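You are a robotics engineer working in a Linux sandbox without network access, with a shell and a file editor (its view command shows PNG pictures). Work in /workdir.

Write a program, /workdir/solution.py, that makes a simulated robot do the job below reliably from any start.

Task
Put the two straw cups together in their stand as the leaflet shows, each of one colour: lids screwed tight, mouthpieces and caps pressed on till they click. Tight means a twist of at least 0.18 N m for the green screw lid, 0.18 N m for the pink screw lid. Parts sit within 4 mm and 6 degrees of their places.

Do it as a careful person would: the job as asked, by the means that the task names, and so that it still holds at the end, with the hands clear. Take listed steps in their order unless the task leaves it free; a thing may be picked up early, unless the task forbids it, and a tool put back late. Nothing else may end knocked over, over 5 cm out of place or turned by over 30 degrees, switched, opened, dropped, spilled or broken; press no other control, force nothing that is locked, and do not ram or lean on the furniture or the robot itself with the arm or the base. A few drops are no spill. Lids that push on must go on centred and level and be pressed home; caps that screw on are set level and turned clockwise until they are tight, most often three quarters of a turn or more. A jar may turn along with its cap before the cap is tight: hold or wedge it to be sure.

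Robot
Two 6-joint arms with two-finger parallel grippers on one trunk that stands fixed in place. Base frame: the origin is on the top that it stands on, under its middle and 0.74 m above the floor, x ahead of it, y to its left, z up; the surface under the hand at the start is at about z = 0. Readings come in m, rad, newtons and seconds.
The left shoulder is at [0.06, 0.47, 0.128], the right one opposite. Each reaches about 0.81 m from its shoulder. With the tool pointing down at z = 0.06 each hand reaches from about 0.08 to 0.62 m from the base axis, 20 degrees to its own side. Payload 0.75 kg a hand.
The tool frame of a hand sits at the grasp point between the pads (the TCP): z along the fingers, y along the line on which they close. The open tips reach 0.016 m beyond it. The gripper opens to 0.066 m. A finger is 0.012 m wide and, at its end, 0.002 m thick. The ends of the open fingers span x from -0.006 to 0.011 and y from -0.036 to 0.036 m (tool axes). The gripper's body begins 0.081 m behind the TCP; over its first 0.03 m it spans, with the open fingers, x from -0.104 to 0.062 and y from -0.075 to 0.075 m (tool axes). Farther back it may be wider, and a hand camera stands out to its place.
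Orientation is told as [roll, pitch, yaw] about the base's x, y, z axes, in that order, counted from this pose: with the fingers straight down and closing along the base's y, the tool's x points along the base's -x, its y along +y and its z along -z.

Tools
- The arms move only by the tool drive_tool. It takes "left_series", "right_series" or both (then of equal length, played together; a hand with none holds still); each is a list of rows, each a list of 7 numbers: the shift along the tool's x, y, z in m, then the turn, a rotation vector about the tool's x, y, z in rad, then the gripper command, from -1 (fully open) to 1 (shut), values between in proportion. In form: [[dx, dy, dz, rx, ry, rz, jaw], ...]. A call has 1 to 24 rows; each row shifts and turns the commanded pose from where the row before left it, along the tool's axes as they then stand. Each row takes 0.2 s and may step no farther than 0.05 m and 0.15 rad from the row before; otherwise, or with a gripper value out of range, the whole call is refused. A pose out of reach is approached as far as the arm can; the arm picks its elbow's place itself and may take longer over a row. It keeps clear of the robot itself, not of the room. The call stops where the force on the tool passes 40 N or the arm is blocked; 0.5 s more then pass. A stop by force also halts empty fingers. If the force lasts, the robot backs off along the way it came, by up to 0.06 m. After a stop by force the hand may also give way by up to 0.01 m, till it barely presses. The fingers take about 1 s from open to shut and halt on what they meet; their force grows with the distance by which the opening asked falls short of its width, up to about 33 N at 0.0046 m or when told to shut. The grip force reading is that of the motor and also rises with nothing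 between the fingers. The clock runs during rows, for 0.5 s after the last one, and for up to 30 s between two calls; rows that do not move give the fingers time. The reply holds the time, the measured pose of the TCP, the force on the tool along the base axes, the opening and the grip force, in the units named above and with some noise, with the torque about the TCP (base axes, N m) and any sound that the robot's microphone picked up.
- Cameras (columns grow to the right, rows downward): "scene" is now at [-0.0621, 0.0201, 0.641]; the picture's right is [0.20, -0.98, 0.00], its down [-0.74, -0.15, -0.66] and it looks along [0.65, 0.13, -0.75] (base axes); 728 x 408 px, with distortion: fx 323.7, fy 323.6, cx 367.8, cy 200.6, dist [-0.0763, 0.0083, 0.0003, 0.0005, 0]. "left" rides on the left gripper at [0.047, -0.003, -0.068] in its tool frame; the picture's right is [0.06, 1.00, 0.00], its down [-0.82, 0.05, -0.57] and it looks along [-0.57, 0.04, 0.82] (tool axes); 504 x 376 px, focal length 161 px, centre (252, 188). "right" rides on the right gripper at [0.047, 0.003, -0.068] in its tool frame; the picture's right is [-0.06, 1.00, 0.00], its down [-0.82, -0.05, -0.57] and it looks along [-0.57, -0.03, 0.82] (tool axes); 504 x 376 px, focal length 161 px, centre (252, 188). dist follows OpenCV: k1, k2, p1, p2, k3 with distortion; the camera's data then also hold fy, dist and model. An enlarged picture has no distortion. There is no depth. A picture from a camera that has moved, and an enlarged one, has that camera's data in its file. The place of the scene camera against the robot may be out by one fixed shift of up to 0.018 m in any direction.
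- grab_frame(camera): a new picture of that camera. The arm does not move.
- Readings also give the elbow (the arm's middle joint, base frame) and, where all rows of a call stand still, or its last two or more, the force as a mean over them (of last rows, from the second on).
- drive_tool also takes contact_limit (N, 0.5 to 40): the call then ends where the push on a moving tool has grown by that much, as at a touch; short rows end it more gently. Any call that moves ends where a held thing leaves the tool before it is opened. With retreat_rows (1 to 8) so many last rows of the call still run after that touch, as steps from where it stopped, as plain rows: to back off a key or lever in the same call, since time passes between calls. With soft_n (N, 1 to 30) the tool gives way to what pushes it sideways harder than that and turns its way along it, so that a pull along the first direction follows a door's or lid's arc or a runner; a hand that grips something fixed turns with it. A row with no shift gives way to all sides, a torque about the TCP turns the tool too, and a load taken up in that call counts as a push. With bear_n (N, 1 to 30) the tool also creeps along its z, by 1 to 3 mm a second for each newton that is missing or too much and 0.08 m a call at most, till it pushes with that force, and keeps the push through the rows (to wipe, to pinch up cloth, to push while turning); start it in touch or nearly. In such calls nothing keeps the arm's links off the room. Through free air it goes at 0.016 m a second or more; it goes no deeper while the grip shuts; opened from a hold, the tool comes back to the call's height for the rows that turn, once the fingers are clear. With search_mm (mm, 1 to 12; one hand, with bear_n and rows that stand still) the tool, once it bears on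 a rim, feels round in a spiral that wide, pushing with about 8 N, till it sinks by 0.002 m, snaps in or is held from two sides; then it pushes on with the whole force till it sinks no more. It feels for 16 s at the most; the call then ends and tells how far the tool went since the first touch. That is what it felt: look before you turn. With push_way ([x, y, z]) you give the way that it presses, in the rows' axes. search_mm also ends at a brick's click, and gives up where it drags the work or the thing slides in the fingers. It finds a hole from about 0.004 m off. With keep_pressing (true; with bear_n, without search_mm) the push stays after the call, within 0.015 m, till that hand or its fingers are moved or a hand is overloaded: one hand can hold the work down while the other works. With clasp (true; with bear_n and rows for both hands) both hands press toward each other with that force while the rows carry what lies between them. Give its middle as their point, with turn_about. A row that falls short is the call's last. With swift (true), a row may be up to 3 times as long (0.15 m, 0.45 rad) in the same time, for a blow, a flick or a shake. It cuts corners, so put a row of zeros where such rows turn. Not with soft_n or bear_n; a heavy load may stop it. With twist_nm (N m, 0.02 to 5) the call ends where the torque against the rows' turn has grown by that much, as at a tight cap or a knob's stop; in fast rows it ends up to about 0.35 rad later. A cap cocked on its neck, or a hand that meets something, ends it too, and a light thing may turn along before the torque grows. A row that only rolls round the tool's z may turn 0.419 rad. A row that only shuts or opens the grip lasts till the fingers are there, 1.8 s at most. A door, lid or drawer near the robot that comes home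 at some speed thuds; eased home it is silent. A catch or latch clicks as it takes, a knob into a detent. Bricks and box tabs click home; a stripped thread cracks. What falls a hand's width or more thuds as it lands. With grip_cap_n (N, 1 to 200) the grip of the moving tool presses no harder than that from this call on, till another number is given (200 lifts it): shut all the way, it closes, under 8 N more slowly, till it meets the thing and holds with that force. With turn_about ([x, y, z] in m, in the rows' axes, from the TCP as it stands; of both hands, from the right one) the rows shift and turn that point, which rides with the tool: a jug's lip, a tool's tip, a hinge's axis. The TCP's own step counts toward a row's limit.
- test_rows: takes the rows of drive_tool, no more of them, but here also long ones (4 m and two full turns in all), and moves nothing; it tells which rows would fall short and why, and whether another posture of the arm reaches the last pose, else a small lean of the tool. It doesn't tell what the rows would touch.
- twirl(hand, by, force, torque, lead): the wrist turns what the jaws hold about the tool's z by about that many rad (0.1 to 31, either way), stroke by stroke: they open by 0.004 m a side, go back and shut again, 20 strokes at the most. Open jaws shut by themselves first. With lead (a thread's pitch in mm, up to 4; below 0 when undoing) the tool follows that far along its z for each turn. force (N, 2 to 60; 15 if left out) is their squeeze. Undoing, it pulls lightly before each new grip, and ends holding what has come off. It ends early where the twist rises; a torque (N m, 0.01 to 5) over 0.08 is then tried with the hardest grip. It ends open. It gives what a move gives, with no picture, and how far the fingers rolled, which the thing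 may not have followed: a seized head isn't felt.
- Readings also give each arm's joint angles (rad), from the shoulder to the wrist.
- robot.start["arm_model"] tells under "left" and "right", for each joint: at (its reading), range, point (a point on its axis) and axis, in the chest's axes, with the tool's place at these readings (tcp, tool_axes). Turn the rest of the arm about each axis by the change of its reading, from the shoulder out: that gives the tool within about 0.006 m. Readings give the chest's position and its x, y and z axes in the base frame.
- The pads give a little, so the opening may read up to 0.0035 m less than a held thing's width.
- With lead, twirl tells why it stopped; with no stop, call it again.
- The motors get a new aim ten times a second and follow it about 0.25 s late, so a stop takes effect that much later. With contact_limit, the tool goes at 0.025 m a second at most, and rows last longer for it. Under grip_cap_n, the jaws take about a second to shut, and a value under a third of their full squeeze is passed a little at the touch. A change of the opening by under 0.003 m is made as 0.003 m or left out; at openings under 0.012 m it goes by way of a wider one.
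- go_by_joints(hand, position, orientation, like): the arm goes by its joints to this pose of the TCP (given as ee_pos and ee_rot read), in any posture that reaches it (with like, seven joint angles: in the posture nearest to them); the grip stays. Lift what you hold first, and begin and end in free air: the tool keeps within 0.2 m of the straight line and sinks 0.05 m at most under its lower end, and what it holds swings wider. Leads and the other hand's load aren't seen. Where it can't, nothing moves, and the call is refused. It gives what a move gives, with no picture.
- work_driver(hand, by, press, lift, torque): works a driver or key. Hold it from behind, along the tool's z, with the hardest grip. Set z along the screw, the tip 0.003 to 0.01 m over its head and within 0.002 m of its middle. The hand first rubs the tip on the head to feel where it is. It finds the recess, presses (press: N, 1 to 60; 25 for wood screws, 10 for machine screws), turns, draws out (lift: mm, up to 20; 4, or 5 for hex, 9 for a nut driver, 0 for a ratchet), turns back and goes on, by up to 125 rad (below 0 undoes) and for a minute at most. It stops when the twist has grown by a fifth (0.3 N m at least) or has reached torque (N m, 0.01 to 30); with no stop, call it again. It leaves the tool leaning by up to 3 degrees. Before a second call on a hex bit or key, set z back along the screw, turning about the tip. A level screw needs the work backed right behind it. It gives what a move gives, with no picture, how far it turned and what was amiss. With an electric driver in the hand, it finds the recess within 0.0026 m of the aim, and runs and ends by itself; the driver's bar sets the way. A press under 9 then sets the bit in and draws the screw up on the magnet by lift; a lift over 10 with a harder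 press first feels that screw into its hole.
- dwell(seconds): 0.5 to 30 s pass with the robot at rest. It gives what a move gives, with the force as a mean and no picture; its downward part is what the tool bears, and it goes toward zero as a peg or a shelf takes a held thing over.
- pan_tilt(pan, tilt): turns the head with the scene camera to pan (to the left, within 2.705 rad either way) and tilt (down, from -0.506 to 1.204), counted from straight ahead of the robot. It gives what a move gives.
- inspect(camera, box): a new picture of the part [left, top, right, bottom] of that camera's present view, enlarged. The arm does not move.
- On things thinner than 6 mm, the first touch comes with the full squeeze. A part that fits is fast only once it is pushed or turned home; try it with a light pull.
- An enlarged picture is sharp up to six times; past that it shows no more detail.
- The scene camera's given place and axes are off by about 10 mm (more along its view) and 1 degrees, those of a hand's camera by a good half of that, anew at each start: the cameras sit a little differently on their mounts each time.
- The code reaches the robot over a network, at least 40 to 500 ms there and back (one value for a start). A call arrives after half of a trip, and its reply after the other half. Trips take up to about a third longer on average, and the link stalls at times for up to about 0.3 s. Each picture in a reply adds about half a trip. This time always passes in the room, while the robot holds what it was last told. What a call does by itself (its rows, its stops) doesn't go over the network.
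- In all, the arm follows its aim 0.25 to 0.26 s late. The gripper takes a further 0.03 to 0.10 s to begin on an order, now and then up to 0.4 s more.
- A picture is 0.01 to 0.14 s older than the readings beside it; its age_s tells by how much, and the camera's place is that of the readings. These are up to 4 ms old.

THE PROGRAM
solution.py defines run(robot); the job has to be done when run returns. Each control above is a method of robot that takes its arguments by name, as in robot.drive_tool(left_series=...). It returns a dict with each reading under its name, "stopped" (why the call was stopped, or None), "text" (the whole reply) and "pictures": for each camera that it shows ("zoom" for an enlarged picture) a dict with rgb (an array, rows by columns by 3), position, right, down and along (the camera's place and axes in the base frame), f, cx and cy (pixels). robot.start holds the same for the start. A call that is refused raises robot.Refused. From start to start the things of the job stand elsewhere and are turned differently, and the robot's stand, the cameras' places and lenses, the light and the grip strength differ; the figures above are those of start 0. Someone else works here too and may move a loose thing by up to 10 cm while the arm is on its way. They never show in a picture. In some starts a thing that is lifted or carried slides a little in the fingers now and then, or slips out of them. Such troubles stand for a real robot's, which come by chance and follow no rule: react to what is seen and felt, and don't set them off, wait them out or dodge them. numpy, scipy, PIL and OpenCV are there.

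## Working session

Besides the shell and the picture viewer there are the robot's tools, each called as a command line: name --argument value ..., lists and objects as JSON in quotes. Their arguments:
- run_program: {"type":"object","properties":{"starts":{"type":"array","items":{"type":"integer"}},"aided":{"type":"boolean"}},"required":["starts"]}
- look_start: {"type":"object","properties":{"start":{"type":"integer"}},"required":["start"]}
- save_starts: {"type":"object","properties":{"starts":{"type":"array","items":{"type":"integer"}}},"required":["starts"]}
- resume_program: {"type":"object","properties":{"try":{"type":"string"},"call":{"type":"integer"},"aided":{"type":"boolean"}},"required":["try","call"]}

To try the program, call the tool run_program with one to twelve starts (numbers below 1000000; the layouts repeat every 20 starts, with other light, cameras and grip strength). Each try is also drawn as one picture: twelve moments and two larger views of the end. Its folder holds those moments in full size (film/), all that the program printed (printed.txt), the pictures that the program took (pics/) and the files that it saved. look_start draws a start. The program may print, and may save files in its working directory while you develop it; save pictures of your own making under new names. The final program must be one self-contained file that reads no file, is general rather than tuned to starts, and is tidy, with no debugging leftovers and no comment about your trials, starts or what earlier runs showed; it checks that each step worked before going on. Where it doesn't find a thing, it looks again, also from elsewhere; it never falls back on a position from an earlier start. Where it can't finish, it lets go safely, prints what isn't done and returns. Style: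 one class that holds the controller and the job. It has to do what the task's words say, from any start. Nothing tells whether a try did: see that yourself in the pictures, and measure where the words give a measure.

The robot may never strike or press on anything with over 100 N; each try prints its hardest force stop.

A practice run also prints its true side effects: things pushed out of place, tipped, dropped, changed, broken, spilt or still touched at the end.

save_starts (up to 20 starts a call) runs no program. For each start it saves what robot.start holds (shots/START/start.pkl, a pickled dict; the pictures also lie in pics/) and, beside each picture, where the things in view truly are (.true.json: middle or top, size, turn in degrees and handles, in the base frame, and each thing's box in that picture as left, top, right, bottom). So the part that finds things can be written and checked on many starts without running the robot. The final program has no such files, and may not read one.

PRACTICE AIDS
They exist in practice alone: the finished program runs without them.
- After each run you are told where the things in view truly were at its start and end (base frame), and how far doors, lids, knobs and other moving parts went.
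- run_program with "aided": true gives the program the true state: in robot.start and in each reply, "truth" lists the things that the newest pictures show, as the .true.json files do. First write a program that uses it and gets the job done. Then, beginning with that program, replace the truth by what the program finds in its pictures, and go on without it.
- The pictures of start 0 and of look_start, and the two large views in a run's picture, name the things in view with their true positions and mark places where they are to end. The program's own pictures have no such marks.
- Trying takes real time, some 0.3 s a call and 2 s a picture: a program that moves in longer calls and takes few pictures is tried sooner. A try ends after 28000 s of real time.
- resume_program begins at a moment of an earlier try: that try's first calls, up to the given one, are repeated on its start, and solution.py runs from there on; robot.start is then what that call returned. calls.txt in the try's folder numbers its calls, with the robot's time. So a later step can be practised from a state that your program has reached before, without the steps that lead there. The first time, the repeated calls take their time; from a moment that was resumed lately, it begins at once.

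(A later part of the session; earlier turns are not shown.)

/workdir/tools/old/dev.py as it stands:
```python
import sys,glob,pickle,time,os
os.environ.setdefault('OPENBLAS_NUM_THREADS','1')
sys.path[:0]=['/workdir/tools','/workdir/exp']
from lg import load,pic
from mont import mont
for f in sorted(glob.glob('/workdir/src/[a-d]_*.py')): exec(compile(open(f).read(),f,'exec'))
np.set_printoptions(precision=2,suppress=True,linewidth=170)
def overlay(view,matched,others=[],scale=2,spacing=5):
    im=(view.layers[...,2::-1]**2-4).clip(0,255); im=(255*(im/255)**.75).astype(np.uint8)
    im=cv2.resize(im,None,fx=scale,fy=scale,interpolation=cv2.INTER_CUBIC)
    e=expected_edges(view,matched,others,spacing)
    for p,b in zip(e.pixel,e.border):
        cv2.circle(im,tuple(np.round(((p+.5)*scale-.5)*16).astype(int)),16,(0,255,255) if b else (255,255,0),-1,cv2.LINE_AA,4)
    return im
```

```bash
cd /workdir/tools; python3 end.py '031_*' | cut -c1-220 | tail -n +151; cat ../exp/e5.py
```

```text
     [200 o38] plan green handle ring left 7.46 2.00 2.47 inf tilt 54.77 120.00 (STOPOVER [0.11 0.11 0.03] 80.00) 7
     [210 o41] put down green handle ring [123.05 171.19 34.86]
     [404 o91] DROP pink valve straw [ 410.44 -178.4 181.25] 0.53
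     [405 o91] HEARD thud
     [407 o91] TROUBLE the pink valve straw has slipped out
     [410 o93] TROUBLE the pink valve straw isn't where it should be
     [415 o94] plan pink valve straw right 5.51 1.20 1.90 inf tilt 23.78 100.00 (STOPOVER [ 0.11 -0.02 0. ] 75.00) 
     [425 o97] put down pink valve straw [146.3 -59.76 30.91]
     [443 o100] TROUBLE the pink valve straw is gone
     [632 o140] UNSCREW green (-0.14 -0.23 -0.25 -0.11 -0.09 -0.06 -0.04 -0.09 -0.07) (-70.00 66.00) (-64.00 79.00)
     [814 o172] UNSCREW pink (-0.18 -0.18 -0.13 -0.19 -0.13 -0.13 -0.10 -0.12 -0.11) (-125.00 106.00) (-121.00 118.
     [865 o182] DROP green mouthpiece [376.72 -23.79 188.13] 1.00
     [866 o182] HEARD thud
     [868 o182] TROUBLE the green mouthpiece has slipped out
     [874 o184] TROUBLE the green mouthpiece isn't where it should be
     [879 o185] plan green mouthpiece right 6.39 1.30 1.89 inf tilt 18.98 100.00 (STOPOVER [ 0.13 -0.05 0.01] 90.00
     [890 o188] put down green mouthpiece [139.81 -55.45 24.53]
031_start108 t 1705.2 yaw [1.0, 0.0] OK
     [114 o19] DROP pink cup [ 90.31 -124.5 104.1 ] 0.11
     [117 o19] TROUBLE the pink cup has slipped out
     [132 o22] TROUBLE something is in the way to the pink cup
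     [147 o25] TROUBLE something is in the way to the pink cup
     [161 o28] TROUBLE something is in the way to the pink cup
     [175 o31] TROUBLE something is in the way to the pink cup
     [255 o49] DROP green handle ring [427.96 302.67 120.61] 0.27
     [258 o49] TROUBLE the green handle ring has slipped out
     [414 o95] DROP pink valve straw [ 379.26 -128.46 202.96] 0.54
     [415 o95] HEARD thud
     [417 o95] TROUBLE the pink valve straw has slipped out
     [422 o96] plan pink valve straw left 5.53 1.60 1.69 inf tilt 27.74 100.00 (STOPOVER [ 0.12 -0.04 0. ] 75.00) 7
     [437 o99] put down pink valve straw [117.35 -77.16 22.14]
     [505 o117] DROP green screw lid [302.57 114.24 213.15] 0.78
     [506 o117] HEARD thud
     [508 o117] TROUBLE the green screw lid has slipped out
     [511 o119] TROUBLE the green screw lid isn't where it should be
     [661 o145] UNSCREW green (-0.13 -0.19 -0.26 -0.24 -0.22 -0.19 -0.21 -0.27 -0.18) (-125.00 -156.00) (-117.00 -1
     [850 o177] UNSCREW pink (-0.14 -0.17 -0.13 -0.12 -0.08 -0.10 -0.10 -0.09) (18.00 5.00) (22.00 16.00)
     [915 o187] DROP green mouthpiece [260.34 -32.49 203.79] 0.55
     [916 o187] HEARD thud
     [918 o187] TROUBLE the green mouthpiece has slipped out
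     [1015 o209] DROP pink mouthpiece [ 199.95 -168.68 78.88] 0.15
     [1018 o209] TROUBLE the pink mouthpiece has slipped out
     [1107 o231] DROP green dust cap [397.68 40.28 94.87] 0.18
     [1110 o231] TROUBLE the green dust cap has slipped out
031_start110 t 1937.0 yaw [-2.0, 0.0] BAD g.cap[-1265   799  -863]t90
     [219 o47] DROP pink handle ring [ 440.27 -308.35 164.9 ] 0.22
     [222 o47] TROUBLE the pink handle ring has slipped out
     [374 o95] DROP green screw lid [326.42 30.21 217.55] 0.83
     [375 o95] HEARD thud
     [377 o95] TROUBLE the green screw lid has slipped out
     [380 o97] TROUBLE the green screw lid isn't where it should be
     [385 o98] plan green screw lid left 6.06 0.80 1.34 inf tilt 53.86 130.00 (STOPOVER [0.15 0.01 0.03] 90.00) 59.
     [400 o101] put down green screw lid [150.93 8.76 36.19]
     [414 o102] plan green screw lid left 6.05 0.80 1.32 inf tilt 49.41 130.00 (STOPOVER [0.15 0.01 0.03] 90.00) 59
     [430 o105] put down green screw lid [153.42 6.21 34.7 ]
     [597 o131] UNSCREW green (-0.15 -0.12 -0.12 -0.14 -0.09 -0.10 -0.10 -0.08 -0.08) (42.00 169.00) (47.00 -179.00
     [656 o141] DROP pink screw lid [ 311.83 -291.15 107.05] 0.22
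     [657 o141] HEARD thud
     [659 o141] TROUBLE the pink screw lid has slipped out
     [812 o167] UNSCREW pink (-0.13 -0.20 -0.16 -0.13 -0.14 -0.13 -0.08 -0.08 -0.13) (160.00 95.00) (164.00 107.00)
     [1022 o212] TROUBLE the green dust cap has slipped out
     [1036 o215] TROUBLE the green dust cap has slipped out
     [1051 o218] TROUBLE the green dust cap has slipped out
     [1064 o221] HEARD thud, thud, thud
     [1064 o221] TROUBLE the green dust cap has slipped out
     [1095 o234] TROUBLE the green dust cap is nowhere to be seen
     [1098 o236] TROUBLE the green dust cap isn't where it should be
     [1129 o249] TROUBLE the green dust cap is nowhere to be seen
     [1132 o251] TROUBLE the green dust cap isn't where it should be
     [1163 o264] TROUBLE the green dust cap is nowhere to be seen
     [1166 o266] TROUBLE the green dust cap isn't where it should be
     [1197 o279] TROUBLE the green dust cap is nowhere to be seen
     [1200 o281] TROUBLE the green dust cap isn't where it should be
     [1218 o285] TROUBLE the pink dust cap has slipped out
031_start111 t 1385.0 yaw [0.0, 1.0] OK
     [113 o19] DROP pink cup [ 318.96 -121.08 227.09] 0.82
     [114 o19] HEARD thud
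     [116 o19] TROUBLE the pink cup has slipped out
     [333 o79] DROP pink valve straw [366.58 -70.17 229.48] 0.87
     [334 o79] HEARD thud
     [336 o79] TROUBLE the pink valve straw has slipped out
     [339 o81] TROUBLE the pink valve straw doesn't sit right
     [396 o99] DROP green screw lid [286.17 165.07 328.25] 0.72
     [397 o99] HEARD thud
     [399 o99] TROUBLE the green screw lid has slipped out
     [557 o125] UNSCREW green (-0.09 -0.21 -0.14 -0.12 -0.12 -0.05 -0.08 -0.07 -0.10) (10.00 87.00) (13.00 98.00)
     [750 o157] UNSCREW pink (-0.12 -0.15 -0.14 -0.17 -0.09 -0.12 -0.08 -0.10 -0.10) (-35.00 96.00) (-31.00 108.00)
     [888 o185] DROP pink mouthpiece [228.32 73.07 156.39] 0.48
     [889 o185] HEARD thud
     [891 o185] TROUBLE the pink mouthpiece has slipped out
     [977 o207] put down green dust cap [153.6 7.47 30.78]
def _experiment(job):
    rng=np.random.default_rng(int(job.robot.start['pictures']['scene']['rgb'].sum())); dropped=set(); tested=set()
    look,screw=StrawCupJob.look_at_load,StrawCupJob.screw_on
    def look_at_load(self,arm):
        look(self,arm); part=arm.load
        if part.name in dropped: return
        dropped.add(part.name)
        if rng.random()>_P: return
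        holds=[Record(tool=inverse(arm.hold),gap=arm.errand.grip.held.gap,skew=0)]
        cost,tools=self.ways_to_seat(part,holds,[arm])
        if np.isinf(cost[0,0]): return
        path=free_path(arm,joints_for(inverse(arm.stand)@nudged(tools[0,0],EZ*JOINTS[part.kind].rise)),self.obstacles(arm),self.random)
        if path is None: return
        k=max(int(len(path)*min(rng.uniform(.1,1.1),1)),2); self.drive(arm,path[:k])
        note("DROP",part.name,middle_of(part)/MM,k/len(path))
        arm.load=None; self.set_gap(arm,min(arm.gap+.02,.066)); self.robot.dwell(seconds=.5); arm.load=part
        self.set_gap(arm,0); self.drive(arm,path[k-1:]); look(self,arm)
    def yaw(self,c):
        t={x['name']:x for x in self.robot.grab_frame(camera='scene')['truth']}
        return [t[n]['yaw'] if n in t else None for n in (c+' cup',c+' screw lid')]
    def screw_on(self,lid):
        screw(self,lid)
        if lid.name in tested or not _UNSCREW: return
        tested.add(lid.name)
        arm,lean=self.come_over(lid,0); self.bear_on(arm,lid,lean,0); self.set_gap(arm,0); place=arm.pose; out=[]; y0=yaw(self,lid.colour)
        for _ in range(9):
            with suppress(RuntimeError):
                self.press(arm,30,place); self.play(arm,[arm.order@pose(about(EZ,-.025))]); out.append(arm.twist)
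        note("UNSCREW",lid.colour,out,y0,yaw(self,lid.colour))
        self.relax(arm); self.set_gap(arm,.05); self.back_off(arm); self.look_at_handles(lid.colour); screw(self,lid)
    StrawCupJob.look_at_load,StrawCupJob.screw_on=look_at_load,screw_on
    job.run()
_P,_UNSCREW=.35,True
```

```bash
cd /workdir; cat src/g_job.py | head -420
```

```text
# ---------------------------------------------------------------------------- the job

TRIES = 12


class StrawCupJob:
    """The controller of both arms and the cameras, and the steps of the leaflet.

    A step that goes wrong raises RuntimeError; the part is then looked for and tried again.
    """

    def __init__(self, robot):
        self.robot = robot
        self.arms = [Record(side=side, sign=sign, shoulder=np.array([0.0598, 0.47 * sign, 0.128]), jaw=-1.0,
                            told_mount=pose(), load=None) for side, sign in SIDES.items()]
        self.parts = [Record(**vars(thing(f"{colour} {kind}", SHAPES[kind], None, colour)),
                             kind=kind, seated=False, done=False, tries=0, misses=[], ghosts=[], setback="not begun")
                      for kind in KINDS for colour in COLOURS]
        self.table = thing("table", TABLE, pose())
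        self.head = self.board = self.stand = self.leaflet = None
        self.fixtures, self.room, self.frame = [], [], []
        self.random, self.clicked = np.random.default_rng(0), False
        for arm in self.arms:
            use_model(arm, 0 * MODEL_SPREAD)
        self.read(robot.start)
        for arm in self.arms:
            arm.order = links(arm.reading)[2]
            arm.mount = arm.told_mount = inverse(arm.pose) @ camera_pose(robot.start["pictures"][arm.side])

    # ------------------------------------------------------------------------ what is where

    def located(self):
        return [part for part in self.parts if part.pose is not None]

    def other(self, arm):
        return without(self.arms, arm)[0]

    def obstacles(self, arm, *left_out):
        """What the arm keeps clear of; the fingertips may come closer to the table and the board."""
        floors = [placed(item, nudged(item.pose, -2 * MM * EZ)) for item in [self.table] + self.fixtures[:1]]
        return without(floors + self.room + self.frame + self.fixtures[1:] + self.located()
                       + arm_things(self.other(arm)), arm.load, *left_out)

    def named(self, colour, kind):
        return next(item for item in self.fixtures + self.parts if item.colour == colour and item.name.endswith(kind))

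    def mate_of(self, part):
        return self.named(part.colour, JOINTS[part.kind].mate)

    def seat_of(self, part):
        """The part's pose when assembled, turned as little as possible from its present one."""
        fitting, T = JOINTS[part.kind], part.pose
        R = swing(T[:3, 2], EZ) @ T[:3, :3]
        if part.kind == RING:
            R = self.board.pose[:3, :3] @ about(EZ, np.copysign(np.pi / 2, T[:3, 0] @ self.board.pose[:3, 1]))
        return pose(R, apply(self.mate_of(part).pose, EZ * fitting.mouth) + EZ * (fitting.height - fitting.mouth))

    def off_seat(self, part):
        """How far the part is beside and above its seat, and by what angle it is turned from it."""
        fitting = JOINTS[part.kind]
        meeting = pose(p=EZ * max(fitting.mouth - fitting.height - fitting.entry, 0))
        error = difference(part.pose @ meeting, self.seat_of(part) @ meeting)
        return Record(beside=norm(error[:2]), above=error[2], angle=norm(error[3:]), meeting=meeting[:3, 3])

    def is_on_seat(self, part):
        """Whether the part sits on its mate; a push fit does so as soon as it has been entered."""
        off, fitting = self.off_seat(part), JOINTS[part.kind]
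        angle, above = (15 * DEG, fitting.entry - 2.5 * MM) if part.kind in PUSH_FITS else (4 * DEG, 2.5 * MM)
        return off.beside < 3 * MM and off.angle < angle and off.above < above

    def suppose_seated(self, part):
        """Has a lost part looked for on its mate first."""
        part.pose = pose()
        part.pose, part.seated = self.seat_of(part), True

    def lift_for(self, part):
        """How far the part has to be lifted to come free of whatever it may stand in."""
        return max(0.05, JOINTS[part.kind].rise * (tilt_of(part.pose) < 30 * DEG))

    # ------------------------------------------------------------------------ moving

    def read(self, reply):
        self.reply = reply
        self.clicked |= any(sound in str(reply.get("heard")) for sound in ("snap", "click"))
        for arm in self.arms:
            roll, pitch, yaw = reply[f"{arm.side}_ee_rot"]
            arm.reading = joints_for(pose(about(EZ, yaw) @ about(EY, pitch) @ about(EX, roll) @ DOWN,
                                          reply[f"{arm.side}_ee_pos"] - arm.shoulder))
            arm.q = arm.reading + arm.offsets
            arm.pose = arm.base @ links(arm.q)[2]
            gap, arm.push = reply[f"{arm.side}_finger_gap"], reply[f"{arm.side}_contact_force"][2]
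            arm.squeeze = reply[f"{arm.side}_grasp_force"]
            arm.twist = -links(arm.reading)[2][:3, 2] @ reply[f"{arm.side}_torque"]
            if arm.load:
                arm.load.pose = arm.pose @ arm.hold
                arm.load.squash = np.clip(arm.load.squash + (arm.gap - gap) / arm.errand.grip.width, 0,
                                          14 * JOINTS[arm.load.kind].give)
            arm.gap = gap

    def play(self, arm, tools, **options):
        """Orders the tool through poses given from the shoulder, as the readings count them."""
        tools = np.array([*tools, tools[-1]])
        for chunk in np.array_split(tools, -(-len(tools) // 24)):
            rows = [[*map(float, np.r_[step[:3, 3], rotvec(step), arm.jaw])]
                    for step in inverse(np.array([arm.order, *chunk[:-1]])) @ chunk]
            try:
                self.read(self.robot.drive_tool(**{f"{arm.side}_series": rows}, **options))
            except self.robot.Refused as refusal:
                raise RuntimeError(f"the {arm.side} arm refused: {refusal}") from refusal
            stopped = self.reply["stopped"]
            arm.order = links(arm.reading)[2] if stopped else chunk[-1]
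            if arm.load and (arm.gap < 0.45 * arm.errand.grip.width or stopped and arm.squeeze < 2):
                self.lose(arm)
            if stopped and (arm.load or "left the tool" not in stopped):
                raise RuntimeError(stopped)

    def lose(self, arm):
        part, arm.load = arm.load, None
        part.squash, part.carrier = 0, None
        if self.off_seat(part).beside < 0.04:
            self.suppose_seated(part)
        else:
            part.pose = None
        raise RuntimeError(f"the {part.name} has slipped out")

    def drive(self, arm, path, speed=1.0):
        """Drives along joint waypoints, taking up each joint's dead band where it turns round."""
        path = np.vstack([arm.q, path])
        tools = links(path)[2]
        strides = np.array([difference(a, b) for a, b in zip(tools[1:], tools)])
        marks = np.cumsum(np.r_[0, 1e-9 + np.max([norm(strides[:, :3]) / 0.036, norm(strides[:, 3:]) / 0.118,
                                                  np.abs(np.diff(path, axis=0)).max(1) / 0.2], 0)])
        count = int(marks[-1] / speed + 2.5)
        pace = np.minimum(np.minimum(np.arange(count), np.arange(count)[::-1]) * 0.5 + 0.4, 1)
        aims = np.array([np.interp(np.cumsum(np.r_[0, pace]) / pace.sum() * marks[-1], marks, q) for q in path.T]).T
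        orders, lead = [], np.clip(joints_for(arm.order) - arm.reading, -DEAD_BAND, DEAD_BAND)
        for before, aim in zip(np.vstack([aims[0], aims]), aims):
            lead = np.clip(lead + 5 * (aim - before), -DEAD_BAND, DEAD_BAND)
            orders.append(aim + lead - arm.offsets)
        self.play(arm, links(np.array(orders))[2])
        drift = difference(links(aims[-1] - arm.offsets)[2], links(arm.reading)[2])
        arm.order = nudged(arm.order, *(-0.3 * drift).reshape(2, 3))

    def slide(self, arm, target, speed=0.5):
        """Goes straight to a tool pose."""
        change = difference(target, arm.pose)
        shares = np.linspace(0, 1, 2 + int(norm(change[:3]) / 0.006 + norm(change[3:]) / 0.05))[1:]
        path = joints_for(inverse(arm.base) @ [nudged(arm.pose, *(change * s).reshape(2, 3)) for s in shares])
        if joint_room(path).min() < min(-0.09, joint_room(arm.q) - 0.01):
            raise RuntimeError(f"the {arm.side} arm can't reach that far")
        self.drive(arm, path, speed)
        note("  slid", difference(target, arm.pose) / np.repeat([MM, DEG], 3))

    def creep(self, arm, step):
        """A small shift without any turn, which the arm follows best."""
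        self.play(arm, [nudged(arm.order, step)])

    def strain(self, arm):
        """How far the ordered pose lies below the tool: the soft joints press in proportion."""
        return links(arm.reading)[2][2, 3] - arm.order[2, 3]

    def settle(self, arm, target):
        """Creeps till the readings put the pads at their target, but not on into what they touch."""
        for _ in range(7):
            error = apply(target, PAD) - apply(arm.pose, PAD)
            note("  settle", error / MM, arm.push)
            if arm.push > 9:
                error[2] = max(error[2], 0.5 * MM)
            if norm(error * (1, 1, 0.6)) < 0.9 * MM or self.strain(arm) > 11 * MM:
                break
            self.creep(arm, np.clip(error * (0.9, 0.9, 0.7), -3 * MM, 3 * MM))

    def set_gap(self, arm, gap, **options):
        arm.jaw = jaw_for(gap)
        self.play(arm, [arm.order] * 2, **options)

    def let_go(self, arm, gap):
        if arm.load:
            arm.load.squash, arm.load.carrier, arm.load = 0, None, None
        self.set_gap(arm, gap)

    def back_off(self, arm):
        """Draws the fingers back, leaning the hand as far as the arm's reach demands."""
        axis = unit(np.cross(arm.pose[:3, 3] - arm.shoulder, EZ))
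        targets = [nudged(arm.pose, turn=axis * lean * DEG) @ pose(p=-EZ * BACK_OFF) for lean in (0, 5, 10, 15, -8)]
        rooms = joint_room(joints_for(inverse(arm.base) @ targets))
        self.slide(arm, targets[np.argmax(np.minimum(rooms, min(joint_room(arm.q), 0) - 0.03))], 0.4)

    def go_to(self, arm, target):
        self.travel(arm, joints_for(inverse(arm.stand) @ target))

    def travel(self, arm, goal):
        """Goes to the joint angles through free air."""
        arm.base = arm.stand
        self.read(self.reply)
        path = free_path(arm, goal, self.obstacles(arm), self.random)
        if path is None:
            raise RuntimeError(f"no free way for the {arm.side} arm")
        self.drive(arm, path)

    def park(self, arm):
        goal = joints_for(pose(DOWN, (0.22, 0, 0.16)))
        if np.abs(goal - arm.q).max() > 0.1:
            self.travel(arm, goal)

    # ------------------------------------------------------------------------ looking

    def enlarged(self, camera, corners):
        return self.robot.inspect(camera=camera, box=[int(round(c)) for c in corners])["pictures"]["zoom"]

    def overview(self):
        """One sharp picture of the whole work top."""
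        told = self.robot.start["pictures"]["scene"]
        size, centre = np.array(told["rgb"].shape[1::-1]), np.array([told["cx"], told["cy"]])
        low, high = np.clip(centre + told["f"] * np.array([(-0.9, -0.36), (0.9, 0.62)]), 0, size)
        span = np.max((high - low) / size) * 0.56 * size
        picture = mosaic([self.enlarged("scene", (x, y, x + span[0], y + span[1]))
                          for x in (low[0], high[0] - span[0]) for y in (low[1], high[1] - span[1])])
        self.head = self.head or Record(pose=camera_pose(picture))
        return view_of(picture, self.head)

    def hand_view(self, arm):
        return view_of(self.robot.grab_frame(camera=arm.side)["pictures"][arm.side], arm, arm.mount)

    def close_view(self, arm, point, radius):
        """An enlarged picture round a point, by the arm's camera or, without an arm, the head's."""
        name, body, mount = (arm.side, arm, arm.mount) if arm else ("scene", self.head, pose())
        told, local = self.robot.start["pictures"][name], apply(inverse(body.pose @ mount), point)
        depth, size = max(local[2], 0.03), np.array(told["rgb"].shape[1::-1])
        flat = local[:2] / depth
        flat *= np.polyval([*told.get("dist", (0, 0))[1::-1], 1], flat @ flat)
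        half = np.clip(told["f"] * radius * norm(local) / depth ** 2, 34, size / 2)
        centre = np.clip((told["cx"], told["cy"]) + told["f"] * flat, half, size - half)
        return view_of(self.enlarged(name, np.r_[centre - half, centre + half]), body, mount)

    def measure(self, arm, views, part, prior, doubt, also_free=()):
        """Fits the hand and the part to the pictures; False if they don't show the part about there.

        prior is the information on the part's pose at a doubt of 1.
        """
        def fit_all(reaches):
            fit([(view, marks, self.robot_in(view)) for view in views],
                [(arm, stiffness(1.2, 0.2)), (part, prior / doubt ** 2), *also_free], reaches)

        marks = self.fixtures + self.located()
        fit_all((22, 14, 8, 5, 4) if doubt > 1.5 else (9, 5, 4))
        if not borne_out(part, 0.78, 0.55):
            note("  WIDER", part.name, part.match.outline, part.match.outer, part.match.detail, part.match.inner)
            trials = [part]
            for step in 7 * self.random.normal(size=(24, 7)) @ np.linalg.cholesky(inverse(prior)).T:
                trials.append(Record(**{**vars(part), "pose": nudged(part.pose, step[:3], step[3:6])}))
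                fit([(view, trials[-1:], near_in(view, part, self.scenery(view, part))) for view in views],
                    [(trials[-1], prior / 25)], (30, 22, 14, 8, 5, 4))
            best = max(trials, key=lambda trial: trial.match.worth)
            part.pose, part.squash = best.pose, best.squash
            fit_all((9, 5, 4))
        arm.base = arm.pose @ inverse(links(arm.q)[2])
        if arm.load:
            arm.hold = inverse(arm.pose) @ arm.load.pose
        note("  measure", difference(arm.pose, arm.stand @ links(arm.q)[2]) / np.repeat([MM, DEG], 3), part.name, part.match.outline, part.match.outer, part.match.detail, part.match.inner, *[note("m", v, marks, self.robot_in(v)) or "" for v in views])
        return borne_out(part, 0.6, 0.4)

    def look_at_seat(self, arm, part, doubt):
        """Measures a part at its seat, and all that is under it, from the head and the hand."""
        point = (apply(self.mate_of(part).pose, EZ * JOINTS[part.kind].mouth) + middle_of(part)) / 2
        views = [self.close_view(None, point, 0.075), self.close_view(arm, point, 0.07)]
        below = [(item, stiffness((0.4, 0.4, 0.05), (0.2, 0.2, 2)) if item.kind == CUP else stiffness(0.15, 0.1))
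                 for item in self.parts if item.done and item.colour == part.colour]
        below.append((self.stand, stiffness((0.2, 0.2, 0.001), (0.001, 0.001, 0.1))))
        is_held = part is arm.load
        seen = self.measure(arm, views, part, pinched(part) if is_held else stiffness(1, 1.5), doubt, below)
        if not seen or part.match.count < 15 or self.off_seat(part).above < -JOINTS[part.kind].travel - 3 * MM:
            part.pose, part.seated = part.pose if is_held else None, False
            raise RuntimeError(f"the {part.name} isn't where it should be")
        note("  off", part.name, (apply(part.pose, self.off_seat(part).meeting) - apply(self.seat_of(part), self.off_seat(part).meeting)) / MM, self.off_seat(part).angle / DEG, part.squash * 100., "mate", (self.mate_of(part).pose[:3, 3] - self.board.pose[:3, 3]) / MM, tilt_of(self.mate_of(part).pose) / DEG)
        part.seated = not is_held and self.is_on_seat(part)
        if not is_held and not part.seated:
            raise RuntimeError(f"the {part.name} doesn't sit right")
        return self.off_seat(part)

    def find_workplace(self):
        for pan, tilt in ((0.05, 1.0), (0.3, 0.9), (-0.25, 0.9)):
            self.read(self.robot.pan_tilt(pan=pan, tilt=tilt))
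            self.robot.dwell(seconds=1)
            self.head = None
            view = self.overview()
            T, colours = find_stand(view)
            if T is None:
                continue
            self.board = Record(pose=T)
            self.fixtures = fixtures_on(self.board, colours)
            fit([(view, self.fixtures, [])],
                [(self.head, stiffness(12, 1.2)), (self.board, stiffness((30, 30, 0.01), (0.001, 0.001, 4)))],
                (24, 16, 10, 6, 4, 3), 9)
            if self.fixtures[0].match.share > 0.5:
                self.stand = self.fixtures[1]
                for colour in COLOURS:
                    self.named(colour, "socket").carrier = self.stand
                self.leaflet = thing("leaflet", LEAFLET, find_leaflet(view, self.board))
                feet = [pose(p=arm.shoulder * (1, 1, 0)) for arm in self.arms]
                self.frame = [thing("mast", MAST, pose())] + [thing("foot", ARM_FOOT, T) for T in feet]
                self.room = [self.leaflet, thing("walls", WALLS, self.board.pose)]
                self.room += [thing("guard", FOOT_GUARD, T) for T in feet]
                return view
        raise RuntimeError("the stand is nowhere to be seen")

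    def robot_in(self, view):
        return self.frame + [item for arm in self.arms
                             for item in (finger_things(arm) if view.body is arm else arm_things(arm))]

    def scenery(self, view, *left_out):
        return without(self.fixtures + self.located() + self.robot_in(view), *left_out)

    def still_there(self, view, part):
        """Whether the picture agrees with the part's place as far as it shows it; forgets a wrong place."""
        if part.pose is None:
            return False
        guess = placed(part, part.pose)
        known = near_in(view, guess, self.scenery(view, part))
        fit([(view, [guess], known)], [(guess, lying(guess, 0.2))], (6, 3), 5)
        judge(view, guess, evidence(view, part.colour, known))
        if guess.sure:
            part.pose = guess.pose
        elif guess.missed > max(0.15, 0.5 * guess.seen):
            part.pose = None
            return False
        return guess.sure or guess.seen + guess.missed < 0.3 or guess.missed < 0.06 and borne_out(guess, 0.95, 0.6)

    def find(self, view, parts):
        """Placed copies of those parts of one colour that the picture shows, but for known illusions."""
        supports = [self.table, thing("bed", BED, self.board.pose)] + self.fixtures
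        supports += [part for part in self.parts if part.done]
        found = locate(view, parts, self.scenery(view, *parts), supports, self.leaflet) if parts else []
        return [g for g in found if g.sure or all(norm(middle_of(g) - spot) > 0.02 for spot in g.ghosts)]

    def take_stock(self, view, parts):
        """Finds loose parts in a picture, the plainest first."""
        for colour in COLOURS:
            sought = {part.name: part for part in parts if part.colour == colour and not self.still_there(view, part)}
            while found := self.find(view, list(sought.values())):
                for guess in [g for g in found if g.sure] or [max(found, key=lambda g: g.worth / g.area)]:
                    sought.pop(guess.name).pose = guess.pose
                    note("found", guess.name, middle_of(guess) / MM, tilt_of(guess.pose) / DEG, guess.sure, guess.seen, guess.missed, guess.match.outline)
        note("stock", view, self.fixtures + self.located(), self.robot_in(view))

    def sighting(self, arm, reach):
        """Joint readings, the hand camera's true pose and its weights."""
        view, marks = self.hand_view(arm), self.fixtures + self.located()
        shift = best_shift(view, marks, finger_things(arm), reach)
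        spot, eye = project(view, self.board.pose[:3, 3])[0].clip(80, 300), pose(p=eye_of(view)[:3, 3])
        arm.pose = eye @ pose(swing(rays(view, spot + shift), rays(view, spot))) @ inverse(eye) @ arm.pose
        doubt = fit([(view, marks, self.robot_in(view))], [(arm, stiffness(20, 4))], (16, 12, 8, 5, 3), 8)
        if sum(m.match.count for m in marks) <= 0.5 * sum(m.match.outer + m.match.inner for m in marks):
            raise RuntimeError("the picture is unclear")
        doubt += inverse(stiffness(0.5, 0.12))
        return arm.reading, eye_of(view), inverse(np.linalg.cholesky(doubt[:6, :6]))

    def learn_arm(self, arm):
        """Looks at the work from several postures to learn where the hand and its camera truly are."""
        sightings = []
        for q in viewing_postures(arm, self.board.pose[:3, 3], self.obstacles(arm), self.random):
            with suppress(RuntimeError):
                self.travel(arm, q)
                sightings.append(self.sighting(arm, 36 if len(sightings) < 3 else 15))
                calibrate(arm, sightings)
            self.read(self.reply)
        note("model", arm.model[:18] / np.r_[[MM] * 3, [DEG] * 3, [MM] * 3, [DEG] * 9], calibrate(arm, sightings))
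        self.park(arm)
        if len(sightings) < 4:
            raise RuntimeError(f"the {arm.side} hand's camera doesn't show the work")

    def loose_parts(self):
        return [part for part in self.parts if not part.seated and not part.carrier]

    def survey(self):
        """Looks at the whole top: whether the stand has shifted, and where the loose parts are."""
        for arm in self.arms:
            self.park(arm)
        view = self.overview()
        stacked = [self.stand] + [self.named(colour, "socket") for colour in COLOURS] + [
            part for part in self.parts if part.seated]
        body = Record(pose=self.stand.pose)
        copies = [Record(**{**vars(item), "carrier": body}) for item in stacked]
        fit([(view, copies, self.scenery(view, *stacked))], [(body, stiffness((5, 5, 1e-3), (1e-3, 1e-3, 2)))],
            (22, 14, 8, 4, 3))
        note("  stand", difference(body.pose, self.stand.pose) / np.repeat([MM, DEG], 3))
        if norm(difference(body.pose, self.stand.pose) * (1, 1, 0, 0, 0, 0.07)) > 1.5 * MM:
            for item, copy in zip(stacked, copies):
                item.pose = copy.pose
        self.take_stock(view, self.loose_parts())

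    def search(self, part):
        """Looks for a part with the hands' cameras, outward and then back toward the shoulders."""
        for radius, roll, lean in ((0.22, 0, 0), (0.58, 2.7, 0.3)):
            for arm in self.arms:
                for waist in np.array([-110, -75, -50, -25, 10, 55]) * DEG * arm.sign:
                    q = joints_for(pose(about(EZ, waist)) @ pose(about(EY, -lean) @ DOWN @ about(EZ, roll * arm.sign),
                                                                 (radius, 0, 0.11)))
                    if part.pose is None and room_around(arm, q[None], arm.gap, self.obstacles(arm))[0] > 0.025:
                        self.travel(arm, q)
                        self.take_stock(self.hand_view(arm), [item for item in self.parts if item.pose is None])
                self.park(arm)
        if part.pose is None:
            part.ghosts = []
            self.suppose_seated(part)
            raise RuntimeError(f"the {part.name} is nowhere to be seen")

    # ------------------------------------------------------------------------ fetching a part

    def ways(self, part, T, grips, arms, rise=0.05, **options):
        """Costs and tool poses, by arm and grip, for handling the part at pose T."""
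        _, distinct, index = np.unique([id(grip) for grip in grips], return_index=True, return_inverse=True)
        costs, tools = zip(*(approaches(arm, part.kind, T, [grips[k] for k in distinct], self.obstacles(arm, part),
                                        rise, **options) for arm in arms))
        return np.array(costs)[:, index], np.array(tools)[:, index]

    def ways_to_seat(self, part, holds, arms, slack=0.0):
        return self.ways(part, self.seat_of(part), holds, arms, JOINTS[part.kind].rise, eye=self.head.pose[:3, 3],
                         slack=slack)
```

```bash
cd /workdir; tail -n +420 src/g_job.py
```

```text
    def stopovers(self, part):
        """Poses in which the part can be left on a free spot, to be taken anew."""
        x, y = np.mgrid[0.1:0.33:0.015, -0.3:0.31:0.02].reshape(2, -1)
        inside = np.min((0.135, 0.36) - np.abs(apply(inverse(self.board.pose), np.c_[x, y, 0 * x])[:, :2]), 1)
        spots, radius = np.c_[x, y, 9 * MM * (inside > 0)], part.shape.radius
        space = clearance(spots + EZ * 0.01, 0, without(self.frame + self.fixtures[1:] + self.located(), part), 0.1)
        worth = np.where((np.abs(inside) > 0.7 * radius) & (space > radius), space - 0.1 * np.abs(y), -np.inf)
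        for _ in range(3):
            if np.isfinite(worth.max()):
                spot = spots[worth.argmax()]
                worth[norm(spots - spot) < 0.12] = -np.inf
                yield from (nudged(T, spot) for T in resting_poses(part.kind, STOPOVER_TILTS[part.kind])[::4])

    def plan(self, part, aside=False, margin=MARGIN):
        """The arm, the grip and the tool pose for taking the part, and a stopover if it needs one."""
        grips = grips_for(part.kind)
        own, holds = np.array([grip.cost for grip in grips]), [grip.held for grip in grips]
        taking, tools = self.ways(part, part.pose, grips, self.arms, self.lift_for(part), margin=margin)
        taking += [1.5 * part.misses.count(grip.width) for grip in grips]
        taking += own + self.random.uniform(0, 0.3 * max(part.tries - 2, 0), taking.shape)
        seating, _ = self.ways_to_seat(part, holds, self.arms, 0.1)
        best, stopover = taking + (np.inf if aside else seating), None
        for T in self.stopovers(part):
            if best.min() <= taking.min() + (5 if stopover is None else 7):
                break
            there, _ = self.ways(part, T, holds, self.arms)
            total = taking + there + min((own + there + seating).min(), 30 + 10 * tilt_of(T)) + 3
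            if total.min() < best.min():
                best, stopover = total, T
        if np.isinf(best.min()):
            return None
        a, g = np.unravel_index(best.argmin(), best.shape)
        note("plan", part.name, self.arms[a].side, best.min(), own[g], taking[a, g], seating[a, g], "tilt", 180 - tilt_of(tools[a, g]) / DEG, 180 - tilt_of(holds[g].tool) / DEG, "" if stopover is None else ("STOPOVER", stopover[:3, 3], tilt_of(stopover) / DEG), grips[g].width / MM, grips[g].gap / MM, grips[g].skew)
        return Record(part=part, arm=self.arms[a], grip=grips[g], tool=tools[a, g], stopover=stopover, failures=0)

    def choose_errand(self, part):
        """A way to take the part or, where another one is in the way, that one."""
        nearby = [item for item in without(self.loose_parts(), part) if item.pose is not None
                  and norm(middle_of(item) - middle_of(part)) < item.shape.radius + part.shape.radius + 0.02]
        for margin in (MARGIN, 0, -MARGIN):
            for item in [part] + sorted(nearby, key=lambda item: norm(middle_of(item) - middle_of(part))):
                if errand := self.plan(item, item is not part, margin):
                    return errand
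        part.pose = None
        raise RuntimeError(f"no hand can get at the {part.name}")

    def fetch(self, part):
        """Picks up the part, or what is in its way; returns the arm that holds it."""
        for _ in range(3):
            errand = self.choose_errand(part)
            if self.aim(errand):
                return self.pick(errand)
            self.park(errand.arm)
        raise RuntimeError(f"the {part.name} keeps moving")

    def look_at_loose(self, arm, part):
        """Measures a loose part from the head and the hand; where it fits badly, it is sought anew."""
        spot = middle_of(part)
        views = [self.close_view(None, spot, part.shape.radius + 0.03), self.hand_view(arm)]
        self.measure(arm, views, part, lying(part, 1.5), 1.5)
        for rival in [] if borne_out(part, 0.95, 0.7) else self.find(views[1], [part]):
            fit([(view, [rival], self.scenery(view, part)) for view in views], [(rival, lying(rival, 1.5))])
            note("  rival", middle_of(rival) / MM, tilt_of(rival.pose) / DEG, rival.match.worth, part.match.worth)
            if rival.match.worth > part.match.worth + 5:
                part.pose, part.match = rival.pose, rival.match
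        if not borne_out(part, 0.72, 0.2):
            part.pose = None
            part.ghosts.append(spot)
            raise RuntimeError(f"the {part.name} is gone")

    def aim(self, errand):
        """Brings the open hand before the part and corrects the errand's tool pose; False if the part has moved."""
        part, arm, before = errand.part, errand.arm, errand.part.pose
        arm.jaw = jaw_for(errand.grip.gap)
        self.go_to(arm, errand.tool @ pose(p=-EZ * BACK_OFF))
        self.look_at_loose(arm, part)
        tool = spun_like(part, before) @ inverse(before) @ errand.tool
        moved = difference(tool, errand.tool)
        planned, room = room_around(arm, joints_for(inverse(arm.base) @ [errand.tool, tool]), errand.grip.gap,
                                    self.obstacles(arm, part))
        note("  pick moved", moved / np.repeat([MM, DEG], 3), planned / MM, room / MM)
        errand.tool = tool
        return norm(moved[:3]) < 9 * MM and norm(moved[3:]) < 12 * DEG and room > min(planned - 1.5 * MM, MARGIN)

    def pick(self, errand):
        part, arm, grip = errand.part, errand.arm, errand.grip
        for back, speed in ((0.02, 0.5), (0.005, 0.25)):
            target = errand.tool @ pose(p=-EZ * back)
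            self.slide(arm, target, speed)
            if (inverse(arm.pose) @ target)[2, 3] > 9 * MM:
                part.misses.append(grip.width)
                raise RuntimeError(f"something is in the way to the {part.name}")
        self.settle(arm, nudged(errand.tool, EZ * MM))
        self.set_gap(arm, 0, grip_cap_n=JOINTS[part.kind].squeeze)
        note("  gripped", arm.gap / MM, grip.width / MM, arm.squeeze)
        part.misses.append(grip.width)
        if not 0.5 * grip.width < arm.gap < grip.width + 3 * MM:
            raise RuntimeError(f"the fingers missed the {part.name}")
        arm.load, arm.hold, arm.errand, part.carrier = part, inverse(grip.held.tool), errand, arm
        part.squash = np.clip(1 - (arm.gap + 1.3 * MM) / grip.width, 0, 14 * JOINTS[part.kind].give)
        self.slide(arm, nudged(arm.pose, EZ * self.lift_for(part)), 0.4)
        part.misses.pop()
        return arm

    def look_at_load(self, arm):
        part = arm.load
        view = self.close_view(arm, middle_of(part), part.shape.radius + 0.025)
        if not self.measure(arm, [view], part, pinched(part), 3):
            raise RuntimeError(f"the {part.name} isn't in the fingers as it should be")
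        note("  in hand", difference(arm.hold @ arm.errand.grip.held.tool @ pose(p=PAD), pose(p=PAD)) / np.repeat([MM, DEG], 3), part.squash * 100.)

    # ------------------------------------------------------------------------ putting it on

    def deliver(self, arm):
        """Takes the held part to its seat if this grip allows that, else to a stopover."""
        self.look_at_load(arm)
        part, errand = arm.load, arm.errand
        holds = [Record(tool=inverse(arm.hold), gap=errand.grip.held.gap, skew=0)]
        cost, tools = self.ways_to_seat(part, holds, [arm])
        if np.isfinite(cost[0, 0]) and errand.stopover is None:
            self.go_to(arm, nudged(tools[0, 0], EZ * JOINTS[part.kind].rise))
            return self.insert(arm)
        for T in chain([] if errand.stopover is None else [errand.stopover], self.stopovers(part)):
            cost, tools = self.ways(part, nudged(T, EZ * 2 * MM), holds, [arm])
            if np.isfinite(cost[0, 0]):
                return self.put_down(arm, nudged(tools[0, 0], -EZ * 2 * MM))
        return self.put_down(arm, errand.tool)

    def put_down(self, arm, tool):
        note("put down", arm.load.name, tool[:3, 3] / MM)
        self.go_to(arm, nudged(tool, EZ * 0.05))
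        self.slide(arm, nudged(tool, EZ * 5 * MM), 0.3)
        self.settle(arm, tool)
        self.let_go(arm, arm.errand.grip.held.gap)
        self.back_off(arm)

    def hold_above_seat(self, arm, height):
        return nudged(self.seat_of(arm.load), EZ * height) @ inverse(arm.hold)

    def lower(self, arm, height, step):
        """Lowers the held part along its mate's axis to a height above its seat, or till it is held up."""
        part, heights = arm.load, [np.inf, np.inf]
        meeting = self.off_seat(part).meeting
        for _ in range(40):
            error = apply(self.seat_of(part), meeting) + EZ * height - apply(part.pose, meeting)
            heights.append(-error[2])
            is_pressed = self.strain(arm) > 10 * MM and (arm.push > 7 or part.kind not in PUSH_FITS)
            stalled = is_pressed and heights[-3] - heights[-1] < 0.6 * step
            note("  lower", error / MM, self.strain(arm) / MM, self.reply[f"{arm.side}_contact_force"])
            if heights[-1] < 0.6 * MM or stalled or arm.push > 12 or self.strain(arm) > 17 * MM:
                break
            self.creep(arm, np.r_[0.8 * error[:2], -step * (norm(error[:2]) < 1.5 * MM)])

    def insert(self, arm):
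        """Centres the held part just above its mate, lowers it on and lets go."""
        part, fitting = arm.load, JOINTS[arm.load.kind]
        inside = max(fitting.entry - 5 * MM, 0)
        off = self.look_at_seat(arm, part, 3)
        for _ in range(4):
            if off.angle > 10 * DEG:
                raise RuntimeError(f"the {part.name} has turned in the fingers")
            self.slide(arm, self.hold_above_seat(arm, fitting.entry + 12 * MM), 0.3)
            for height, step in ((fitting.entry + 3 * MM, 1.8 * MM), (inside, 1.2 * MM), (0, 2 * MM)):
                off = self.look_at_seat(arm, part, 1.5)
                if off.above > inside + 2.2 * MM and (step == 2 * MM or off.angle > 3 * DEG or off.beside > 4 * MM):
                    break
                self.lower(arm, height, step)
            else:
                self.let_go(arm, arm.errand.grip.held.gap)
                self.back_off(arm)
                return self.look_at_seat(arm, part, 2)
        raise RuntimeError(f"the {part.name} doesn't go on")

    # ------------------------------------------------------------------------ making it fast

    def over(self, arm, part, lean, roll):
        """The tool pose that sets the fingertips on the part, leaning away from the shoulder."""
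        height = BEARINGS[part.kind][0] * MM if part.kind in BEARINGS else part.shape.points[:, 2].max() + 0.01
        spot = np.r_[self.seat_of(part)[:2, 3], part.pose[2, 3] + height]
        x, y, _ = spot - arm.shoulder
        R = about(EZ, np.arctan2(y, x)) @ about(EY, -lean) @ DOWN @ about(EZ, roll)
        return pose(R, spot) @ pose(p=(-PAD[0] * (part.kind != LID), 0, -TIP))

    def come_over(self, part, roll):
        """Brings the nearer hand over the part, as upright as its reach allows; returns it and its lean."""
        arm = min(self.arms, key=lambda arm: norm(arm.shoulder - part.pose[:3, 3]))
        for lean in np.arange(0, 1 if part.kind == LID else 30, 4) * DEG:
            above = nudged(self.over(arm, part, lean, roll), EZ * 0.012)
            if joint_room(joints_for(inverse(arm.stand) @ above)) > 0.2:
                break
        self.park(self.other(arm))
        arm.jaw = jaw_for((BEARINGS[part.kind][1] + 8) * MM if part.kind in BEARINGS else WIDEST)
        self.go_to(arm, self.over(arm, part, lean + 10 * DEG, roll) @ pose(p=-EZ * BACK_OFF))
        self.look_at_seat(arm, part, 2)
        return arm, lean

    def bear_on(self, arm, part, lean, roll):
        """Sets the fingertips gently on the part."""
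        self.slide(arm, nudged(self.over(arm, part, lean, roll), EZ * 0.012), 0.3)
        self.look_at_seat(arm, part, 1.5)
        target = self.over(arm, part, lean, roll)
        self.settle(arm, nudged(target, EZ * 4 * MM))
        self.set_gap(arm, BEARINGS[part.kind][1] * MM, grip_cap_n=28)
        self.settle(arm, target)

    def press(self, arm, force, place):
        """Raises the downward push to so many newtons, or till something clicks, keeping the hand over its place."""
        for _ in range(24):
            if arm.push > force - 1 or self.clicked:
                break
            order = links(joints_for(arm.order) + np.clip(0.7 * (force - arm.push), 1, 4) * lead_for_push(arm.q))[2]
            self.play(arm, [nudged(order, (apply(place, PAD) - apply(arm.pose, PAD)) * (0.5, 0.5, 0))])
            note("  press", (apply(place, PAD) - apply(arm.pose, PAD)) / MM, self.reply[f"{arm.side}_contact_force"], arm.gap / MM)

    def relax(self, arm):
        """Takes all strain off the joints."""
        slack = difference(links(arm.reading)[2], arm.order)
        self.play(arm, [nudged(arm.order, *(slack * share).reshape(2, 3)) for share in (0.33, 0.67, 1)])

    def roll(self, arm, angle, pitch=0.0):
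        """Turns the hand clockwise, following a thread of that pitch."""
        angles = np.linspace(0, angle, 2 + int(abs(angle) / 0.3))[1:]
        self.play(arm, [nudged(arm.order @ pose(about(EZ, a)), -EZ * pitch * a / 2 / np.pi) for a in angles])
        note("  roll", arm.q[5], arm.twist, arm.push)

    def look_at_handles(self, colour):
        """Finds how the cup has turned with its ring; returns the clockwise turn that sets the handles straight."""
        ring = self.named(colour, RING)
        view = self.close_view(None, middle_of(ring), 0.08)
        trials = [placed(ring, nudged(ring.pose, turn=EZ * angle * DEG)) for angle in range(0, 180, 10)]
        for trial in trials:
            fit([(view, [trial], self.scenery(view, ring))], [(trial, stiffness(0.3, (0.2, 0.2, 6)))], (14, 6, 4))
        ring.pose = max(trials, key=lambda trial: (trial.match.outline - 0.6) * trial.match.outer).pose
        note("  handles", difference(ring.pose, self.seat_of(ring))[5] / DEG, [round((t.match.outline - 0.6) * t.match.outer) for t in trials])
        return difference(ring.pose, self.seat_of(ring))[5]

    def tighten(self, arm):
        """Turns on in small steps, pressing so that the cup doesn't turn along; True once the lid is tight."""
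        place, force = arm.pose, 22
        for _ in range(80):
            if arm.twist >= TIGHT or arm.q[5] > JOINT_HIGH[5] - 0.1:
                break
            force = force if arm.twist < 0.12 else np.clip(force + 1, 26, 32)
            with suppress(RuntimeError):  # a stop by force only eases the push
                self.press(arm, force, place)
                self.roll(arm, 0.08 if arm.twist < 0.12 else 0.04)
        return arm.twist >= TIGHT

    def straighten(self, arm, colour):
        """Turns the cup, which the hand holds from above, till its handles lie along the stand."""
        for _ in range(4):
            askew = self.look_at_handles(colour)
            if abs(askew) < 1.2 * DEG:
                break
            self.roll(arm, askew - np.pi * np.sign(askew) * (abs(arm.q[5] + askew) > JOINT_HIGH[5]))

    def screw_on(self, lid):
        """Runs the lid down its thread in strokes, tightens it, and turns the cup till the handles are straight."""
        first, last = JOINT_LOW[5] + 0.1, JOINT_HIGH[5] - 0.05
        arm, lean = self.come_over(lid, first)
        loose = THREAD * np.clip(1.25 + self.off_seat(lid).above / JOINTS[LID].travel, 0, 1)
        for _ in range(4):
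            self.bear_on(arm, lid, lean, first)
            self.set_gap(arm, 0)
            self.press(arm, 11, arm.pose)
            stroke = min(loose, last - first)
            self.roll(arm, stroke, PITCH)
            loose, lid.pose = loose - stroke, nudged(lid.pose, -EZ * PITCH * stroke / 2 / np.pi)
            is_tight = self.tighten(arm)
            self.relax(arm)
            if is_tight:
                break
            self.set_gap(arm, BEARINGS[LID][1] * MM)
            self.slide(arm, nudged(arm.pose, EZ * 0.012), 0.3)
            self.roll(arm, first - arm.q[5])
            self.look_at_handles(lid.colour)
        else:
            raise RuntimeError(f"the {lid.name} doesn't get tight")
        self.straighten(arm, lid.colour)
        self.set_gap(arm, BEARINGS[LID][1] * MM)
        self.back_off(arm)
        if self.look_at_seat(arm, lid, 2).above > 1.5 * MM - JOINTS[LID].travel:
            raise RuntimeError(f"the {lid.name} hasn't gone down its thread")

    def press_home(self, part):
        arm, lean = self.come_over(part, 0)
        self.bear_on(arm, part, lean, 0)
        self.press(arm, 33, self.over(arm, part, lean, 0))
        self.relax(arm)
        self.set_gap(arm, 0.024)
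        self.back_off(arm)
        travel = JOINTS[part.kind].travel
        if not self.clicked and self.look_at_seat(arm, part, 3).above > -0.7 * travel:
            raise RuntimeError(f"the {part.name} hasn't clicked")
        part.pose = nudged(self.seat_of(part), -EZ * travel)

    def finish(self, cap):
        """Turns the finished cup back by its cap if the pressing has left its handles askew."""
        if abs(self.look_at_handles(cap.colour)) > 2.5 * DEG:
            arm, lean = self.come_over(cap, 0)
            self.set_gap(arm, 0.06)
            target = self.over(arm, cap, lean, 0) @ pose(p=EZ * 0.028)
            self.slide(arm, target, 0.3)
            self.settle(arm, target)
            self.set_gap(arm, 0, grip_cap_n=JOINTS[CAP].squeeze)
            self.straighten(arm, cap.colour)
            self.set_gap(arm, 0.06)
            self.back_off(arm)
            self.look_at_seat(arm, cap, 2)

    # ------------------------------------------------------------------------ the steps

    def prepare(self):
        for arm in self.arms:
            self.park(arm)
        self.take_stock(self.find_workplace(), self.parts)
        for arm in self.arms:
            self.learn_arm(arm)

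    def advance(self, part):
        """One go at a part: finds it, puts it on and makes it fast."""
        holder = next((arm for arm in self.arms if arm.load), None)
        if holder:
            self.deliver(holder)
        elif part.seated:
            self.come_over(part, 0)
        else:
            self.survey()
            if part.pose is None:
                self.search(part)
            self.deliver(self.fetch(part))
        if part.seated:
            checkpoint(self)
            if part.kind == LID:
                self.screw_on(part)
            elif part.kind in PUSH_FITS and not self.clicked:
                self.press_home(part)
            if part.kind == CAP:
                self.finish(part)
            part.done, self.clicked = True, False
            part.carrier = None if part.kind == CUP else self.named(part.colour, CUP)

    def recover(self, arm):
        """Brings a hand back into free air after a setback; a part that is on its mate stays there."""
        part = arm.load
        if part and not self.is_on_seat(part):
            arm.errand.failures += 1
            off, rise = self.off_seat(part), JOINTS[part.kind].rise
            if off.beside < 0.03 and off.above < rise - 0.01:
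                self.slide(arm, nudged(arm.pose, EZ * (rise - off.above)), 0.3)
            if arm.errand.failures > 2:
                self.put_down(arm, nudged(arm.errand.tool, EZ * 2 * MM))
        elif part or room_around(arm, arm.q[None], arm.gap, self.obstacles(arm))[0] < 0.015:
            self.relax(arm)
            self.let_go(arm, arm.gap + 0.016)
            if part:
                part.seated = True
            self.back_off(arm)

    def next_part(self):
        """The first part in the leaflet's order that isn't done, unless its cup has been given up."""
        given_up = {part.colour for part in self.parts if not part.done and part.tries >= TRIES}
        return next((part for part in self.parts if not part.done and part.colour not in given_up), None)

    def assemble(self):
        while part := self.next_part():
            checkpoint(self)
            part.tries += 1
            try:
                self.advance(part)
            except RuntimeError as setback:
                note("TROUBLE", setback)
                part.setback = setback
                for arm in self.arms:
                    with suppress(RuntimeError):
                        self.recover(arm)

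    def run(self):
        try:
            self.prepare()
            self.assemble()
        except RuntimeError as setback:
            print(f"Can't begin: {setback}.")
        for arm in self.arms:
            with suppress(RuntimeError):
                if arm.load:
                    self.put_down(arm, arm.errand.tool)
                self.park(arm)
        for part in self.parts:
            if not part.done:
                print(f"Not done: the {part.name} ({part.setback}).")


def run(robot):
    StrawCupJob(robot).run()
```

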